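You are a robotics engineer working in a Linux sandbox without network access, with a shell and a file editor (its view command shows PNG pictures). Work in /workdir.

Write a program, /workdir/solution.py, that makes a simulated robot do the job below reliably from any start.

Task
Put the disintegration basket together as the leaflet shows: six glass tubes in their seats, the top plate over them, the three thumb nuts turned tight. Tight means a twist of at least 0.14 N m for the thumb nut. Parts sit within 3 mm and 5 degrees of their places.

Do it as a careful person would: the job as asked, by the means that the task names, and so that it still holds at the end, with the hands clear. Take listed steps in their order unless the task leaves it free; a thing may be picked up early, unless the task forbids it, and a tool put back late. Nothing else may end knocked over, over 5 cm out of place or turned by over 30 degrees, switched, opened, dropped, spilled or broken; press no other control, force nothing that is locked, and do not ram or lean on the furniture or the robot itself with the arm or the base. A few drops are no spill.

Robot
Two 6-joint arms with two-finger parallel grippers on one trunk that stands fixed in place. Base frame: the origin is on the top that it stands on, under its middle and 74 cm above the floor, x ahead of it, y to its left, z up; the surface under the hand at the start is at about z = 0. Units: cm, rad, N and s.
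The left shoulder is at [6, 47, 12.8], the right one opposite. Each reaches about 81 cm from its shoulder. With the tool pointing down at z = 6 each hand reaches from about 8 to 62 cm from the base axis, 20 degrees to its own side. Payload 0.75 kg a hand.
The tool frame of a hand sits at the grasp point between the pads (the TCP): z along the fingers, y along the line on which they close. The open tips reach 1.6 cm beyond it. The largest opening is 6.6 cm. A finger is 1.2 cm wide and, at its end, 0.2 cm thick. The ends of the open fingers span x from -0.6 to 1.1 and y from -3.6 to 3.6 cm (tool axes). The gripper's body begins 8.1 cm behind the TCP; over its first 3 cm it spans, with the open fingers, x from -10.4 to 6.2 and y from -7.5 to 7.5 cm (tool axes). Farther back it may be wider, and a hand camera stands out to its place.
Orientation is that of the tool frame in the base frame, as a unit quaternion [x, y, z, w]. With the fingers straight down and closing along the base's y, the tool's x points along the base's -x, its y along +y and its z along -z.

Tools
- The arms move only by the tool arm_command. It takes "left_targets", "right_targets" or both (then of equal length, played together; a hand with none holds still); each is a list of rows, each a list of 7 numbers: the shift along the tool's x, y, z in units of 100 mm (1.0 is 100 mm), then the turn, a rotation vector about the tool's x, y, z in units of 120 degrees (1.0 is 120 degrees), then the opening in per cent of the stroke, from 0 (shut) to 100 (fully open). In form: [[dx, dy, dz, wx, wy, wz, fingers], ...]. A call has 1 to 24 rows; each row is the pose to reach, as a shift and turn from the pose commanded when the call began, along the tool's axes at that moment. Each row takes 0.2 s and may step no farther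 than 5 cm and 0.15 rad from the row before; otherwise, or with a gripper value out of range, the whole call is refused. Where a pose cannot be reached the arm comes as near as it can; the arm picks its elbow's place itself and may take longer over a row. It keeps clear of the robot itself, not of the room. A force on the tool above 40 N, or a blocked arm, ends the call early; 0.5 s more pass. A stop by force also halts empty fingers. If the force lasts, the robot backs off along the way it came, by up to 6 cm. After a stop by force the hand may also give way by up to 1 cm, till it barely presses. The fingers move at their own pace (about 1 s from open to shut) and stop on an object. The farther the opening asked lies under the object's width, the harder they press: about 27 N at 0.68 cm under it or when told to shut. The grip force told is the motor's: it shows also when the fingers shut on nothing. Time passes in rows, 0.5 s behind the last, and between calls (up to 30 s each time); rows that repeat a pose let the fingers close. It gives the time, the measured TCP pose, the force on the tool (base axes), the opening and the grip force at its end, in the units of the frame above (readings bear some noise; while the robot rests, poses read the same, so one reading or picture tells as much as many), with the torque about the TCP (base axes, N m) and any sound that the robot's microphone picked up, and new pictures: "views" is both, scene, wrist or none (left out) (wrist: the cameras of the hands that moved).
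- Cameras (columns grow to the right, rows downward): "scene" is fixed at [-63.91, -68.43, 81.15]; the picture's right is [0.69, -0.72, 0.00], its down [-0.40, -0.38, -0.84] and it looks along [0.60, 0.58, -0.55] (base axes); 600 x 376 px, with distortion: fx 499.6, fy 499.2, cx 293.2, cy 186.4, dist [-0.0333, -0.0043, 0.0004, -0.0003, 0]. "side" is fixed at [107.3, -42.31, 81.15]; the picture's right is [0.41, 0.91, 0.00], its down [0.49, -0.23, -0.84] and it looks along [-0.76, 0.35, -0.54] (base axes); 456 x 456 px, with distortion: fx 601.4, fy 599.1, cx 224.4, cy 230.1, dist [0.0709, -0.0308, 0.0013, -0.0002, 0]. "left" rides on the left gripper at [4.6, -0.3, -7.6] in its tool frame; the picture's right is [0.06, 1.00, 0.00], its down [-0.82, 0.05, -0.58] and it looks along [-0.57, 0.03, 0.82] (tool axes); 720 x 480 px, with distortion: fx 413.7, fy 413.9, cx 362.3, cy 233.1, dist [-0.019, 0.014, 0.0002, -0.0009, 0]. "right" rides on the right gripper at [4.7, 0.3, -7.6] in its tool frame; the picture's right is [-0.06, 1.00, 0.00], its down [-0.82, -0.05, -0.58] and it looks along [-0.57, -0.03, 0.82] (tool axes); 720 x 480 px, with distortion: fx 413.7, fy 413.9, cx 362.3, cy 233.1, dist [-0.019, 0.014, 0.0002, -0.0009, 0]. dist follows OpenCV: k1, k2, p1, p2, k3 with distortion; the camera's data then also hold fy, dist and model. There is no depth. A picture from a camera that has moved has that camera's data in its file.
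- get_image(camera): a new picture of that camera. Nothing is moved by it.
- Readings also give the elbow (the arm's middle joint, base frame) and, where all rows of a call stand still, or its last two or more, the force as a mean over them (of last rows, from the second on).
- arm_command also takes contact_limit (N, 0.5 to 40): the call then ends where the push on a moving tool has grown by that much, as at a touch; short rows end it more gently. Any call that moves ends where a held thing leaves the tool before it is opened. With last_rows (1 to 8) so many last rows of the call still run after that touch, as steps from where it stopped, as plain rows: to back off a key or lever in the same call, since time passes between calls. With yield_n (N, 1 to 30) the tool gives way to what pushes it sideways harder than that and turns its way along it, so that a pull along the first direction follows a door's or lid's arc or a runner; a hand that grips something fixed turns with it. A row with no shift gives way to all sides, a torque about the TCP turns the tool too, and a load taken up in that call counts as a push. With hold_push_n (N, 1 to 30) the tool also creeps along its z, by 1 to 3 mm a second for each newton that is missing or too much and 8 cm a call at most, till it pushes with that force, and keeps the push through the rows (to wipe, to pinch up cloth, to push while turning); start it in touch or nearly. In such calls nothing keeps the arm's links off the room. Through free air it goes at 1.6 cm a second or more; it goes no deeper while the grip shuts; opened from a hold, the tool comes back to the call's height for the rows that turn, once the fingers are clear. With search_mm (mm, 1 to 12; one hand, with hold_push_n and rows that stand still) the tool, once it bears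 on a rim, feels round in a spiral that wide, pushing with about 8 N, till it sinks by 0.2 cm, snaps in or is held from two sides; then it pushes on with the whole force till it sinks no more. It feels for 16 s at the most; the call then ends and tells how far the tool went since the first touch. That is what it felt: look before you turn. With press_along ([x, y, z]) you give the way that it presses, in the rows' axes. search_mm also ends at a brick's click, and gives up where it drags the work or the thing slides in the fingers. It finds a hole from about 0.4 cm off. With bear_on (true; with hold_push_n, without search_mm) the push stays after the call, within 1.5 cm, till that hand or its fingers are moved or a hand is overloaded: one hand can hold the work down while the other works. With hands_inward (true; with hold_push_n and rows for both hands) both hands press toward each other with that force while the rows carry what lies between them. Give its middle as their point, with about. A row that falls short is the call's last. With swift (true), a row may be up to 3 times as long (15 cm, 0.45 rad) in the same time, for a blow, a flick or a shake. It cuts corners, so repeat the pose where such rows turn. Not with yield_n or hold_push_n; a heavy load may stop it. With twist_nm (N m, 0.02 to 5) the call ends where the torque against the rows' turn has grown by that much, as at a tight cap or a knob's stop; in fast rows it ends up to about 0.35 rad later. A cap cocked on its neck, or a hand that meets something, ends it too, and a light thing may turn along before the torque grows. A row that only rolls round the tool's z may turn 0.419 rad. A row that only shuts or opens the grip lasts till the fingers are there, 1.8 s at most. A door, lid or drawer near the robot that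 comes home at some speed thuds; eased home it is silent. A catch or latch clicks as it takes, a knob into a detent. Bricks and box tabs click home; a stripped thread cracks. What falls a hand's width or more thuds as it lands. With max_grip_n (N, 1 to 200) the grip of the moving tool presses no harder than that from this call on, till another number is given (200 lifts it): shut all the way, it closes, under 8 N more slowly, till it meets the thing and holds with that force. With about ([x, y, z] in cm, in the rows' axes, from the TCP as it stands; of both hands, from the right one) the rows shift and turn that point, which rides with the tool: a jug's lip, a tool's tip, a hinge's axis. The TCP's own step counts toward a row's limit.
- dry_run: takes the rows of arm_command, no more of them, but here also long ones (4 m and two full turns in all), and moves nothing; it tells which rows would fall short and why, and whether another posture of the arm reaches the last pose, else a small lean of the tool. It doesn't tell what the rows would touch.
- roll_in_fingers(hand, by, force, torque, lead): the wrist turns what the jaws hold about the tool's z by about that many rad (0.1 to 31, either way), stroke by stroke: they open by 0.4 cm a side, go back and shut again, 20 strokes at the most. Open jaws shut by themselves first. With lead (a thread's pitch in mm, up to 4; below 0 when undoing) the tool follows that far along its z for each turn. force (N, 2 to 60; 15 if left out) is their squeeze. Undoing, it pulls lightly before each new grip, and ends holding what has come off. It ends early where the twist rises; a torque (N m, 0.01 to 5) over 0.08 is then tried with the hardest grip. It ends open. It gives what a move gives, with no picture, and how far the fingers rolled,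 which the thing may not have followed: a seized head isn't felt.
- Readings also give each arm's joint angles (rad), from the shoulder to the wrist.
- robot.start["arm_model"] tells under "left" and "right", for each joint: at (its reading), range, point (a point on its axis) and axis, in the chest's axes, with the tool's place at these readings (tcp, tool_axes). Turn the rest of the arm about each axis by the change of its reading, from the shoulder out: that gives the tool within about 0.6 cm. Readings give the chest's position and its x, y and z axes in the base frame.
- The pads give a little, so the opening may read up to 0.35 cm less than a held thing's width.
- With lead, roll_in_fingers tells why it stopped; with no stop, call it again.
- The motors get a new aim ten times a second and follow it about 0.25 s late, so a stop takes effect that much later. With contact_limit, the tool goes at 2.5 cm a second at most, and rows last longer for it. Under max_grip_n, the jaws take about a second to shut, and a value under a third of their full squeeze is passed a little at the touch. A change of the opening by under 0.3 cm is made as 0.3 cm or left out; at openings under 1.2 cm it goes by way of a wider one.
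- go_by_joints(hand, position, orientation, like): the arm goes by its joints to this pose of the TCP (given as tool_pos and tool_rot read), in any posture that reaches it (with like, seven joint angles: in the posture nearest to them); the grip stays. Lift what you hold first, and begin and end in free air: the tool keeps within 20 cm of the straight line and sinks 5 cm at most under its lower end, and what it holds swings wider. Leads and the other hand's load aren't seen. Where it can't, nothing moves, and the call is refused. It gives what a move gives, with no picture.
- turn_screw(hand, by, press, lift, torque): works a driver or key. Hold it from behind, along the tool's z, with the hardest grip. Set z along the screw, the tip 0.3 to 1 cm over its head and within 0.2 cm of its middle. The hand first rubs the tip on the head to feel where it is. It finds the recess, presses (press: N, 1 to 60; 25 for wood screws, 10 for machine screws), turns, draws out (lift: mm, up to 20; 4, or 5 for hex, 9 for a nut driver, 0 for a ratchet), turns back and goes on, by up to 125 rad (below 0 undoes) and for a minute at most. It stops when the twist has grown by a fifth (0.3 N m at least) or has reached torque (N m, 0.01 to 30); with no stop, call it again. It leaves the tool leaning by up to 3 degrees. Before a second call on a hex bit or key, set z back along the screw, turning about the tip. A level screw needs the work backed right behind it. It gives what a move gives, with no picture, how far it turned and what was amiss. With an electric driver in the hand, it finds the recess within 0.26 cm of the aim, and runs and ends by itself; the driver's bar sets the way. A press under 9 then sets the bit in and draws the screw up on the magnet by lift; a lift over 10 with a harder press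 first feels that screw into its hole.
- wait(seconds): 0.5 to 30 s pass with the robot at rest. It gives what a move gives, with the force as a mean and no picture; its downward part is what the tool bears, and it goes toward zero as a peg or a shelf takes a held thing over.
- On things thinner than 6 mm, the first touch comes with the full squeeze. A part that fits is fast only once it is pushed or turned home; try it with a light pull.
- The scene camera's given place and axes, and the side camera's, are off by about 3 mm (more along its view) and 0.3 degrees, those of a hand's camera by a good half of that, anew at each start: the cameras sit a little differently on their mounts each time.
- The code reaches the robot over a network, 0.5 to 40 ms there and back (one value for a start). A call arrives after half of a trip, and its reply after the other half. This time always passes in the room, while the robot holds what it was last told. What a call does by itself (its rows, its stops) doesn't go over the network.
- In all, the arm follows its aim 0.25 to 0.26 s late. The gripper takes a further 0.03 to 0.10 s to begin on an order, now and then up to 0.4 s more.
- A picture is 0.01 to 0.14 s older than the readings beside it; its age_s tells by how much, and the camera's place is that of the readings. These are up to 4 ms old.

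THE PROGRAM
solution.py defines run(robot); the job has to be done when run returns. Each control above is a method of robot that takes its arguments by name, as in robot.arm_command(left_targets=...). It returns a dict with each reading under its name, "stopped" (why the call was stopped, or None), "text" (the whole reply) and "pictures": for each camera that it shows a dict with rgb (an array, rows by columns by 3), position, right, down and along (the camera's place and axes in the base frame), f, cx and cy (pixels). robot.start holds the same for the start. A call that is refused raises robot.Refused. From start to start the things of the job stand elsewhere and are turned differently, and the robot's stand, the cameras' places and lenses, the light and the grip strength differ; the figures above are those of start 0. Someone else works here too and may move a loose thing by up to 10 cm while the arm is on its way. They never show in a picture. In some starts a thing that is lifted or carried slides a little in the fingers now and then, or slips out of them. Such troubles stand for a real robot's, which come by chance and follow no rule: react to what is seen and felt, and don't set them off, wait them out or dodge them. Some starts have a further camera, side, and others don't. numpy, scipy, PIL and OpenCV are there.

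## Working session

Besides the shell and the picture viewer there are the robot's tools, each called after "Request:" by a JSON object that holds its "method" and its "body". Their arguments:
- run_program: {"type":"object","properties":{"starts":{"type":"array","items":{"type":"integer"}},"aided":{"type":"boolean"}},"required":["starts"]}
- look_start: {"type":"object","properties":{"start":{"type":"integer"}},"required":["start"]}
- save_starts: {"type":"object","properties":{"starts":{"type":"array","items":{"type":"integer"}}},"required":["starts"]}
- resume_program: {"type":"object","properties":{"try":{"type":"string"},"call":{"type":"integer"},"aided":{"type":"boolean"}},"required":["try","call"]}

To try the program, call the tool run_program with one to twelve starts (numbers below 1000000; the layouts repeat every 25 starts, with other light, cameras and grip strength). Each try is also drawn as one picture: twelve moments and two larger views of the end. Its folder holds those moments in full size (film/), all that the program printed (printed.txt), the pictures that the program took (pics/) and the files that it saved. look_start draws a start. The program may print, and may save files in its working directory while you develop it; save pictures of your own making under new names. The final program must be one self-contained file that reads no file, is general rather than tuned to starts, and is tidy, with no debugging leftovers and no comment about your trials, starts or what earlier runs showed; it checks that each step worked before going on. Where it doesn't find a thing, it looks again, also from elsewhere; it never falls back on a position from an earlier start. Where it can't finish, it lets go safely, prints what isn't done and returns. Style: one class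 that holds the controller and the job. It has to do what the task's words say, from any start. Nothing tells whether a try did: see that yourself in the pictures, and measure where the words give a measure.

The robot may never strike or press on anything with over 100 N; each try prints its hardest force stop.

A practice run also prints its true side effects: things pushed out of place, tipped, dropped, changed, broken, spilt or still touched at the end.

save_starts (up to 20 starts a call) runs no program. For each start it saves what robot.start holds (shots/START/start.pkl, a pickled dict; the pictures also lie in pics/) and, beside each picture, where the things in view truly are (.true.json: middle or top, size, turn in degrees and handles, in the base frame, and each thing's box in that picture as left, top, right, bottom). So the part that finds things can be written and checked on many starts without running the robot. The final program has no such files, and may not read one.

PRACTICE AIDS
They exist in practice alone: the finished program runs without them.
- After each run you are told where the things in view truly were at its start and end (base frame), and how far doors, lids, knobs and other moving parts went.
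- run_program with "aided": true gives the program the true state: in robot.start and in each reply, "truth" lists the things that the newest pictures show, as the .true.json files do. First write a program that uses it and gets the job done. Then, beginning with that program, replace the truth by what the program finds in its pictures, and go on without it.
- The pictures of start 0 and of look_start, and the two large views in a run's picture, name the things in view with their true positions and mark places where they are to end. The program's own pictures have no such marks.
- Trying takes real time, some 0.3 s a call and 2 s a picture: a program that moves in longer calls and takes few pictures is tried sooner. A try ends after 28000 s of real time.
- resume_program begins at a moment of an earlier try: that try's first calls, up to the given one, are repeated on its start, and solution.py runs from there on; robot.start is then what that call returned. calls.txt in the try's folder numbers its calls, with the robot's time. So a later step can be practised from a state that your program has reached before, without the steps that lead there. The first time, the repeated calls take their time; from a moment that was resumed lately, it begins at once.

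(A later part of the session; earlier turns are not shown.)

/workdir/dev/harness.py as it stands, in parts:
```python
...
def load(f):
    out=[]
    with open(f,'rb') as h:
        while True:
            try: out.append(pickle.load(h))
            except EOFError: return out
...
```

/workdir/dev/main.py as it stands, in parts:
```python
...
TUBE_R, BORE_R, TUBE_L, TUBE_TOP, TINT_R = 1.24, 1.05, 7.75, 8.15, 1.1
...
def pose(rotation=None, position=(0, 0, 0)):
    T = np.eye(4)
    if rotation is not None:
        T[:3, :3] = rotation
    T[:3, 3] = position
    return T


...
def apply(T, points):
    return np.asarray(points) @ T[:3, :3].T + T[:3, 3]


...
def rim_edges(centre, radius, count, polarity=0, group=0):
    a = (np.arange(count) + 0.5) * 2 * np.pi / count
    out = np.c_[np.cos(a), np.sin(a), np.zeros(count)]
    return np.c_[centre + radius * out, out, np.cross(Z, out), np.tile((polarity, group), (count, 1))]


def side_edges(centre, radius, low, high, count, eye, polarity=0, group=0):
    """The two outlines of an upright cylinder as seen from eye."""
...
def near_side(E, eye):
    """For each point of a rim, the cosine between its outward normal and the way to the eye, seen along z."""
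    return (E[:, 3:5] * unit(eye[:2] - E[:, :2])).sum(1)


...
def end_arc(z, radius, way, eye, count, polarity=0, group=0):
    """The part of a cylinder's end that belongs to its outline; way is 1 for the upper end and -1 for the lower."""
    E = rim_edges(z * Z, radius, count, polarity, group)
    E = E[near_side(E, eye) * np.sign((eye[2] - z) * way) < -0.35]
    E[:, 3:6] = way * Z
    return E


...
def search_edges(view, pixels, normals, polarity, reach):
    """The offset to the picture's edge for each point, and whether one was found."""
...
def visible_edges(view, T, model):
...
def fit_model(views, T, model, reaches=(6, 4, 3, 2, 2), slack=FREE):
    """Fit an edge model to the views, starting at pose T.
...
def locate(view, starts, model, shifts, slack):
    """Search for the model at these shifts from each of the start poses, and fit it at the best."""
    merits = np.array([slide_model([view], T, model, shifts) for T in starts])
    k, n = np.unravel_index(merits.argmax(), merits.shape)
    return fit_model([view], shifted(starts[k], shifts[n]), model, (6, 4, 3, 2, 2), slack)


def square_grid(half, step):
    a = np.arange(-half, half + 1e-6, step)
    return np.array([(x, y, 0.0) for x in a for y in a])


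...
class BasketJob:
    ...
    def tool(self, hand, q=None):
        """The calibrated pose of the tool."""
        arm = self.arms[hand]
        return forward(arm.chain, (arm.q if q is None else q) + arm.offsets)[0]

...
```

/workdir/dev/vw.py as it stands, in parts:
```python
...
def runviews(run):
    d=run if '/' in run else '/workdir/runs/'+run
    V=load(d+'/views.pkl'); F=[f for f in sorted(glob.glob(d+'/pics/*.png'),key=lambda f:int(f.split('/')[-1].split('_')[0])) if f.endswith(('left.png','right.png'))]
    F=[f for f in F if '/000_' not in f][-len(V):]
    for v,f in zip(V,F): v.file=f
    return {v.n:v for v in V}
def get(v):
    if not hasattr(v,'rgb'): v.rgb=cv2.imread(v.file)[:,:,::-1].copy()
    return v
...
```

View /workdir/v/a.png

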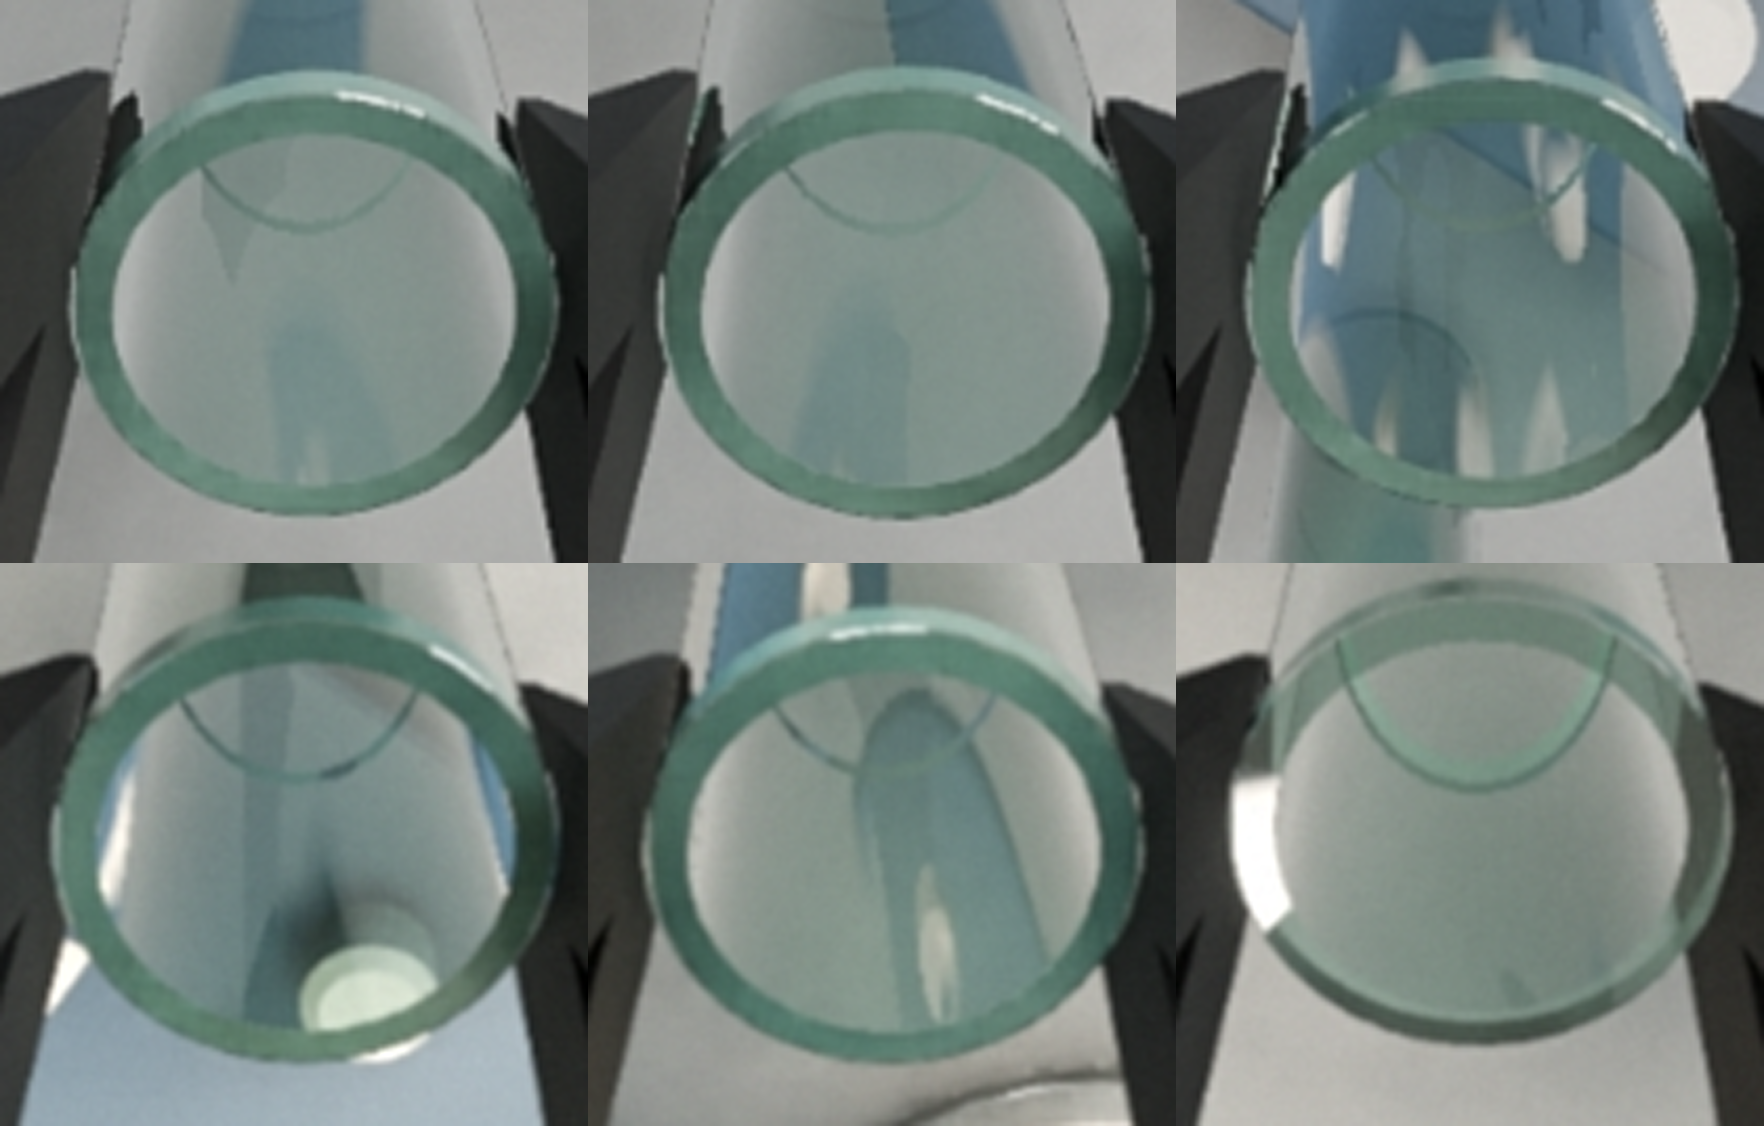

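```bash
cd /workdir && cat > /tmp/h3.py <<'E'
import sys; sys.path.insert(0,'/workdir/dev')
from vw import *
P=dict(ro=1.24,ri=1.05,band=.22,rs=1.21,rb=1.24)
def model(eye):
    outer=rim_edges(TUBE_L*Z,P['ro'],40,0,0); near=near_side(outer,eye)>0.15; outer[near,2]-=P['band']; outer[near,10]=3
    return np.vstack([outer,rim_edges(TUBE_L*Z,P['ri'],40,0,4),end_arc(0,P['rb'],-1,eye,40,0,1),side_edges(0*Z,P['rs'],0.4,TUBE_L-1.5,10,eye,0,2)])
pairs=[]
for run in ('019_start3','019_start18'):
    V=runviews(run); N=sorted(V)
    for a,b,c in zip(N,N[1:],N[2:]):
        if V[c].load and not V[b].load and V[c].load.held[2,2]<-.95: pairs.append((get(V[a]),get(V[b]),get(V[c])))
def resid(v,T):
    M,E,px,n=visible_edges(v,T,model); o,ok=search_edges(v,px,n,E[:,9],2.5); sc=apply(M,E[:,:3])[:,2]/413
    return [np.median((o*sc)[ok&(E[:,10]==g)]) if (ok&(E[:,10]==g)).sum()>2 else np.nan for g in range(5)]
for it in range(4):
    R=[]
    for a,b,c in pairs:
        T0=c.load.pose; T0=pose(None,T0[:3,3])
        T=locate(b,[T0],model,square_grid(.4,.04),(.001,.001,.001,.3,.3,.01)).pose
        f=fit_model([a,b],T,model,(6,4,3,2,2),(.001,.001,.001,.3,.3,1))
        g=locate(c,[c.tool@inv(b.tool)@f.pose],model,square_grid(.4,.04),(.05,.05,.001,.3,.3,.3))
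        R.append(resid(b,f.pose)); 
        if it==3: H=inv(c.tool)@g.pose; H0=inv(b.tool)@f.pose; print(b.n,f.pose[:3,3],'%.2f'%f.score,np.array(R[-1])*10,H0[:3,3],'| held',H[:3,3],H[:3,2]*100,'%.2f'%g.score)
    r=np.nanmedian(R,0); print(P,r*10)
    P['ro']+=r[0]; P['ri']+=r[4]; P['band']+=(r[3]-r[0])/.4; P['rs']+=r[2]
E
python3 /tmp/h3.py
```

```text
{'ro': 1.24, 'ri': 1.05, 'band': 0.22, 'rs': 1.21, 'rb': 1.24} [ 0.07  0.03  0.16  0.05 -0.03]
{'ro': np.float64(1.2471748388244133), 'ri': np.float64(1.0473980913187153), 'band': np.float64(0.21428624714209404), 'rs': np.float64(1.2258973800605155), 'rb': 1.24} [ 0.07 -0.01  0.04  0.28 -0.01]
{'ro': np.float64(1.2538030035975687), 'ri': np.float64(1.0463571546993673), 'band': np.float64(0.2674368864842195), 'rs': np.float64(1.2303647491780227), 'rb': 1.24} [ 0.03  0.    0.02  0.09 -0.01]
96 [14.3  29.06  0.81] 0.96 [-0.01  0.02  0.16  0.04 -0.  ] [ 0.23 -0.02  7.83] | held [ 0.35 -0.15  7.85] [ -0.77   2.27 -99.97] 0.95
154 [18.52 22.04  0.75] 0.86 [ 0.01  0.03 -0.02 -0.05 -0.03] [ 0.23 -0.11  7.77] | held [ 0.19 -0.11  7.71] [  1.04   1.63 -99.98] 0.93
177 [21.96 15.03 -0.14] 0.70 [ 0.04 -0.29 -0.08  0.03  0.02] [ 0.19 -0.    7.82] | held [ 0.15 -0.02  7.76] [   0.34    0.36 -100.  ] 0.91
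233 [13.78 15.22 -0.1 ] 0.81 [0.05 0.23 0.12 0.3  0.09] [ 0.2  -0.09  7.85] | held [ 0.19 -0.07  7.65] [  0.74   1.19 -99.99] 0.97
82 [20.57 23.91  0.73] 0.93 [ 0.08  0.01 -0.04  0.03 -0.  ] [ 0.39 -0.07  7.83] | held [ 0.39 -0.05  7.78] [   0.51    0.7  -100.  ] 0.89
150 [24.08 12.79 -0.11] 0.94 [ 0.03 -0.22  0.04  0.04  0.02] [ 0.48 -0.15  7.93] | held [ 0.43 -0.15  7.88] [ -0.22   2.14 -99.98] 0.96
175 [16.89 15.12  0.76] 0.96 [-0.01 -0.12  0.03 -0.02 -0.02] [ 0.42 -0.07  7.76] | held [ 0.49 -0.11  7.74] [ -0.41   1.5  -99.99] 0.95
199 [13.82 34.38 -0.02] 0.92 [-0.   -0.03 -0.08 -0.    0.02] [ 0.39 -0.01  7.84] | held [ 0.49 -0.03  7.77] [   0.1    0.4 -100. ] 0.98
278 [28.68 38.08 -0.09] 0.93 [0.02 0.16 0.02 0.01 0.02] [0.4  0.01 7.95] | held [ 0.33 -0.    7.93] [  2.57  -0.07 -99.97] 0.99
{'ro': np.float64(1.2563204104538115), 'ri': np.float64(1.0450526645374776), 'band': np.float64(0.2827961791450911), 'rs': np.float64(1.2327468804579826), 'rb': 1.24} [0.02 0.01 0.02 0.03 0.02]
```

```bash
cd /workdir && wc -l src/*.py dev/*.py && cat src/p1_geometry.py
```

```text
   201 src/p1_geometry.py
   118 src/p2_space.py
   359 src/p3_vision.py
   248 src/p4_finding.py
    27 src/p4z_grips.py
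   299 src/p5_control.py
   188 src/p6_seeing.py
   166 src/p7_handling.py
   171 src/p8_job.py
     2 dev/e20.py
    42 dev/exp1.py
    29 dev/exp10.py
    38 dev/exp2.py
    29 dev/exp3.py
    28 dev/exp4.py
    21 dev/exp5.py
    17 dev/exp6.py
    17 dev/exp7.py
     9 dev/exp8.py
    72 dev/harness.py
    24 dev/kin.py
    13 dev/lay.py
  1777 dev/main.py
    16 dev/mont.py
   733 dev/oldmain.py
    10 dev/tab.py
   111 dev/tk.py
    67 dev/trace_.py
    24 dev/vw.py
  4856 total
"""Assemble a disintegration basket: six glass tubes, the top plate, three thumb nuts.

The arms' readings are off by several degrees, so the program first calibrates each arm on
pictures of the basket frame. Every part is then located with a hand camera by fitting its known
shape to the picture's edges, measured again in the fingers, and checked once it is in place.
Lengths are in cm, angles in rad; poses are 4 x 4 matrices in the base frame.
"""
import itertools
from contextlib import suppress
from types import SimpleNamespace as Record

import cv2
import numpy as np
from numpy.linalg import inv, norm
from scipy.optimize import least_squares
from scipy.spatial.transform import Rotation

HANDS = ('left', 'right')
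X, Y, Z = np.eye(3)

# The parts. Frame and top plate share their pattern; z counts from a part's underside.
DISC_R, SEAT_RING, POST_RING = 4.6, 2.88, 3.95
SEAT_ANGLES = np.radians(np.arange(0, 360, 60))
POST_ANGLES = np.radians([90, 210, 330])
FRAME_TOP, SEAT_EDGE, SEAT_FLOOR, SEAT_R = 1.0, 0.88, 0.4, 1.26
POST_R, STUD_R, SHOULDER, POST_TOP = 0.395, 0.24, 7.55, 9.15
PLATE_TOP, HOLE_R, EYE_R, STEM_R, STEM_TOP = 0.6, 1.285, 0.28, 0.595, 4.66
TUBE_R, BORE_R, TUBE_L, TUBE_TOP, TINT_R = 1.24, 1.05, 7.75, 8.15, 1.1
NUT_R, NUT_H, FACE_R, COLLAR_R, COLLAR_H, THREAD_R, MOUTH_R = 0.98, 1.2, 0.9, 0.6, 0.4, 0.25, 0.33
PLATE_HOLDER, TUBE_HOLDER, BOARD_TOP = (19.0, 12.8), (17.0, 12.0), 0.8
PEGS, PEG_R, PEG_TOP = np.array([(x, y, 0) for x in (-5.8, 0, 5.8) for y in (-2.15, 3.45)]), 0.9, 2.0

# The arms' servos, per joint: half the friction dead band, and the sag per N m of gravity load.
DEAD_BAND = np.array([3.0, 13.0, 4.5, 2.0, 2.5, 2.5]) * 1e-3
SAG = np.array([0.0, 2.7, 2.5, 15.0, 5.0, 0.0]) * 1e-3
JOINTS = [0, 1, 3, 4, 5, 6]
TIP, PAD_X, STROKE = 1.6, 0.35, 6.6


# ---------------------------------------------------------------------------------- geometry

def pose(rotation=None, position=(0, 0, 0)):
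    T = np.eye(4)
    if rotation is not None:
        T[:3, :3] = rotation
    T[:3, 3] = position
    return T


def turn(vector):
    return cv2.Rodrigues(np.asarray(vector, float))[0]


def turn_vector(rotation):
    return Rotation.from_matrix(rotation).as_rotvec()


def nudge(step):
    """The pose of a small motion given as rotation vector and shift."""
    return pose(turn(step[:3]), step[3:])


def flat_pose(x, y, z, yaw=0.0):
    return pose(turn(yaw * Z), (x, y, z))


def shifted(T, shift):
    return pose(T[:3, :3], T[:3, 3] + shift)


def apply(T, points):
    return np.asarray(points) @ T[:3, :3].T + T[:3, 3]


def difference(A, B):
    """Rotation vector and shift, in base axes, that take pose B to pose A."""
    return np.r_[turn_vector(A[:3, :3] @ B[:3, :3].T), A[:3, 3] - B[:3, 3]]


def blend(A, B, share):
    step = share * difference(B, A)
    return pose(turn(step[:3]) @ A[:3, :3], A[:3, 3] + step[3:])


def unit(v):
    return v / (norm(v, axis=-1, keepdims=True) + 1e-12)


def polar(angle, radius=1.0, z=0.0):
    return np.array([radius * np.cos(angle), radius * np.sin(angle), z])


def heading(v):
    return np.arctan2(v[1], v[0])


def wrap(angle, period=2 * np.pi):
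    return (angle + period / 2) % period - period / 2


def nearest_rotation(matrix):
    u, _, v = np.linalg.svd(matrix)
    return u @ v


def align(a, b):
    """The least rotation that takes direction a to direction b."""
    axis = np.cross(a, b)
    if norm(axis) < 1e-9:
        return np.eye(3) if a @ b > 0 else turn(np.pi * unit(np.cross(a, (0.6, 0.8, 0.0))))
    return turn(unit(axis) * np.arctan2(norm(axis), a @ b))


def axis_pose(position, axis):
    return pose(align(Z, unit(np.asarray(axis, float))), position)


def downward(yaw, pitch=0.0):
    """Tool axes with the fingers down and the camera facing yaw; pitch swings the fingers back."""
    return turn(yaw * Z) @ np.diag([-1.0, 1.0, -1.0]) @ turn(pitch * Y)


# -------------------------------------------------------------------------------- kinematics

def make_chain(model, chest):
    axes = unit(np.array(model['axis'], float)[JOINTS])
    tool = pose(nearest_rotation(np.array(model['tool_axes']).T), np.add(model['tcp'], chest))
    points = np.array(model['point'])[JOINTS] + chest
    return Record(axes=axes, points=points, tool=tool, at=np.array(model['at'])[JOINTS],
                  limits=np.array(model['range'])[JOINTS], wrist=apply(inv(tool), points[4]),
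                  upper=norm(points[2] - points[1]), fore=norm(points[4] - points[2]))


def forward(chain, q):
    """The tool's pose, and the direction and a point of each joint's axis."""
    R, t = np.eye(3), np.zeros(3)
    axes, points = np.empty((6, 3)), np.empty((6, 3))
    for j, angle in enumerate(q - chain.at):
        axes[j], points[j] = R @ chain.axes[j], R @ chain.points[j] + t
        R = R @ turn(chain.axes[j] * angle)
        t = points[j] - R @ chain.points[j]
    return pose(R, t) @ chain.tool, axes, points


def jacobian(T, axes, points):
    return np.vstack([axes.T, np.cross(axes, T[:3, 3] - points).T])


def inverse(chain, goal, seed):
    """Joint angles near seed that give the pose, or None."""
    q = np.array(seed, float)
    for _ in range(30):
        T, axes, points = forward(chain, q)
        J = jacobian(T, axes, points)
        step = np.linalg.solve(J.T @ J + 1e-6 * np.eye(6), J.T @ difference(goal, T))
        size = np.abs(step).max()
        q += step * min(1.0, 0.5 / max(size, 1e-9))
        if size < 1e-5:
            return q if norm(difference(goal, T)) < 0.01 else None
    return None


def angle_about(axis, a, b):
    """The turn about axis that takes direction a nearest to direction b."""
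    return np.arctan2(np.cross(a, b) @ axis, a @ b - (a @ axis) * (b @ axis))


def reach_angles(chain, wrist):
    """Heading and rise of the upper arm, and the elbow's bend, that put the wrist there; None if too far."""
    way = wrist - chain.points[1]
    a, b, d = chain.upper, chain.fore, norm(way)
    if not 8 < d < a + b:
        return None
    rise = np.arcsin(way[2] / d) + np.arccos((a * a + d * d - b * b) / (2 * a * d))
    return np.array([heading(way), -rise, np.arccos((d * d - a * a - b * b) / (2 * a * b))])


def posture(chain, goal):
    """Joint angles, good to a few mrad, that give the pose with the elbow up and the wrist bent down."""
    angles = reach_angles(chain, apply(goal, chain.wrist))
    if angles is None:
        return None
    change = (angles - reach_angles(chain, chain.points[4])) * (chain.axes[0, 2], 1, 1)
    q = np.r_[wrap(chain.at[:3] + change), 0, 0, 0]
    T, axes, _ = forward(chain, q)
    q[3] = angle_about(axes[3], np.cross(axes[4], T[:3, 2]), goal[:3, 2])
    q[4] = np.arccos(np.clip(T[:3, 2] @ goal[:3, 2], -1, 1))
    bent = turn(q[3] * axes[3]) @ turn(q[4] * axes[4])
    q[5] = angle_about(bent @ axes[5], bent @ T[:3, 0], goal[:3, 0])
    return q


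def gravity_load(chain, q):
    """A rough figure for the torque that the arm's own weight puts on each joint."""
    T, axes, p = forward(chain, q)
    masses = ((0.3 * p[1] + 0.7 * p[2], 0.8, 1), ((p[2] + p[4]) / 2, 0.7, 2), ((p[4] + T[:3, 3]) / 2, 0.9, 4))
    load = np.zeros(6)
    for centre, mass, last in masses:
        load[:last + 1] += mass * (np.cross(centre - p, -0.0981 * Z) * axes).sum(1)[:last + 1]
    return load
```

```bash
cd /workdir && cat src/p2_space.py
```

```text
# ------------------------------------------------------------------------------------- space
# A solid is a row: the inverse of its pose (12 numbers), its half sizes, and 1 if it is round about z.

def block(T, low, high, round_=False):
    low, high = np.asarray(low, float), np.asarray(high, float)
    return np.r_[inv(T @ pose(None, (low + high) / 2))[:3].ravel(), (high - low) / 2, round_]


def cylinder(T, radius, low, high):
    return block(T, (-radius, -radius, low), (radius, radius, high), True)


def rod(a, b, radius):
    return cylinder(axis_pose(a, np.subtract(b, a)), radius, -radius / 2, norm(np.subtract(b, a)) + radius / 2)


def distances(points, solids):
    """The signed distance from each point to the nearest solid."""
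    nearest = np.full(len(points), 99.0)
    low, high = points.min(0), points.max(0)
    for solid in solids:
        M, half = solid[:12].reshape(3, 4), solid[12:15]
        centre = -M[:, 3] @ M[:, :3]
        if (np.maximum(low - centre, centre - high) - np.abs(M[:, :3].T) @ half).max() > 6:
            continue
        p = np.abs(points @ M[:, :3].T + M[:, 3])
        gaps = np.c_[np.hypot(p[:, 0], p[:, 1]) - half[0], p[:, 2] - half[2]] if solid[15] else p - half
        outside = np.maximum(gaps, 0)
        nearest = np.minimum(nearest, np.sqrt((outside * outside).sum(1)) + np.minimum(gaps.max(1), 0))
    return nearest


def box_surface(low, high, spacing):
    grid = np.array(list(itertools.product(*(np.linspace(a, b, int((b - a) / spacing) + 2) for a, b in zip(low, high)))))
    return grid[(np.isclose(grid, low) | np.isclose(grid, high)).any(1)]


def cylinder_surface(radius, low, high, spacing=1.2):
    return np.array([polar(a, radius, z) for z in np.linspace(low, high, int((high - low) / spacing) + 2)
                     for a in np.linspace(0, 2 * np.pi, max(6, int(6.3 * radius / spacing)), endpoint=False)])


# The hand in tool axes. A finger is a row of sections (z, least and most x, inner and outer y).
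FINGER_SECTIONS = np.array([(TIP, -0.15, 0.85, 0.0, 0.25), (-2.0, -1.5, 1.65, 0.3, 1.7), (-4.0, -2.8, 2.6, 0.45, 2.7),
                            (-5.5, -2.9, 2.8, 0.6, 2.8), (-7.5, -2.1, 2.1, 0.6, 2.8)])
HAND_BLOCKS = (((-3.2, -7.5, -11), (2.6, 7.5, -7.4)), ((2.6, -1.2, -10), (6.2, 1.2, -7.2)),
               ((-12, -2.6, -14), (-3.2, 2.6, -8.6)), ((-4, -4, -23), (4, 4, -11)))


def finger_points(sections):
    """Points round one finger, its pad at y = 0."""
    return np.array([(x, y, z) for z, x0, x1, y0, y1 in sections for x in (x0, (x0 + x1) / 2, x1) for y in (y0, y1)])


FINE_SECTIONS = np.array([np.interp([-TIP, -1.1, -0.6, 0.0, 0.7, 1.4, 2.1, 3.0, 4.0, 5.5, 7.4], -FINGER_SECTIONS[:, 0], column)
                          for column in FINGER_SECTIONS.T]).T
FINGER_HULL, FINGER_SKIN = finger_points(FINGER_SECTIONS), finger_points(FINE_SECTIONS)
BODY_SKIN = np.vstack([box_surface(low, high, 2.4) for low, high in HAND_BLOCKS])


def hand_points(opening):
    """Points on the hand in tool axes; the fourth column is the room that each of them needs."""
    fingers = np.vstack([(FINGER_SKIN + (0, opening / 2, 0)) * (1, side, 1) for side in (-1, 1)])
    return np.vstack([np.c_[fingers, 0.12 + 0.08 * (TIP - fingers[:, 2])], np.c_[BODY_SKIN, np.full(len(BODY_SKIN), 1.0)]])


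def arm_solids(chain, q, opening):
    T, _, points = forward(chain, q)
    fingers = [block(T, (x0, -y1 - opening / 2, b[0]), (x1, y1 + opening / 2, a[0]))
               for a, b in zip(FINE_SECTIONS, FINE_SECTIONS[1:]) for _, x0, x1, _, y1 in [(a + b) / 2]]
    return (fingers + [block(T, low, high) for low, high in HAND_BLOCKS]
            + [rod(points[1], points[2], 6.0), rod(points[2], points[4], 4.0)])


TABLE = block(pose(), (-200, -200, -20), (200, 200, 0))
MAST = [cylinder(pose(), 5.5, 0, 12.5), rod((0, 0, 11), (-16, 0, 55), 3.0)]
LEAFLET_WIDTH, LEAFLET_LENGTH, LEAFLET_LEAN = 42.0, 30.5, np.radians(30)


def leaflet_face(foot):
    """The pose of the leaflet's face (z up along it) from that of the middle of its lower edge."""
    return foot @ pose(turn(LEAFLET_LEAN * Y))


def leaflet_solids(foot, width=LEAFLET_WIDTH):
    return [block(leaflet_face(foot), (-0.3, -width / 2, 0), (12, width / 2, LEAFLET_LENGTH))]


def seat_pose(basket, seat):
    return basket.pose @ pose(None, polar(SEAT_ANGLES[seat], SEAT_RING, SEAT_FLOOR))


def stud_pose(basket, stud):
    """The pose of a nut that is screwed home on this stud."""
    return basket.pose @ pose(None, polar(POST_ANGLES[stud], POST_RING, SHOULDER + PLATE_TOP))


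def part_solids(part):
    T = part.pose
    if part.kind == 'tube':
        return [cylinder(T, TUBE_R, 0, TUBE_L)]
    if part.kind == 'nut':
        return [cylinder(T, NUT_R, 0, NUT_H)]
    if part.kind == 'plate':
        return [cylinder(T, DISC_R, 0, PLATE_TOP), cylinder(T, STEM_R, 0, STEM_TOP)]
    posts = [T @ pose(None, polar(a, POST_RING)) for a in POST_ANGLES]
    solids = [cylinder(T, DISC_R, 0, FRAME_TOP)] + [cylinder(P, *post) for P in posts for post in ((POST_R, 0, SHOULDER), (STUD_R, 0, POST_TOP))]
    solids += [cylinder(seat_pose(part, seat), TUBE_R, 0, TUBE_L) for seat in part.filled]
    solids += [cylinder(stud_pose(part, stud), NUT_R, 0, NUT_H + 0.5 * (stud not in part.tight)) for stud in part.nuts]
    return solids + (part_solids(Record(kind='plate', pose=shifted(T, SHOULDER * Z))) if part.capped else [])


PART_SKIN = {'tube': cylinder_surface(TUBE_R, 0, TUBE_L),
             'nut': np.vstack([cylinder_surface(COLLAR_R, 0, 0.1, 0.5), cylinder_surface(NUT_R, COLLAR_H, NUT_H, 0.5)]),
             'plate': np.vstack([cylinder_surface(r, 0, PLATE_TOP, 0.9) for r in (DISC_R, 3.0, 1.5)]),
             'basket': np.vstack([cylinder_surface(r, 0, FRAME_TOP) for r in (DISC_R, 2.5)]
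                                 + [cylinder_surface(POST_R, 2, POST_TOP, 2.0) + polar(a, POST_RING) for a in POST_ANGLES])}
```

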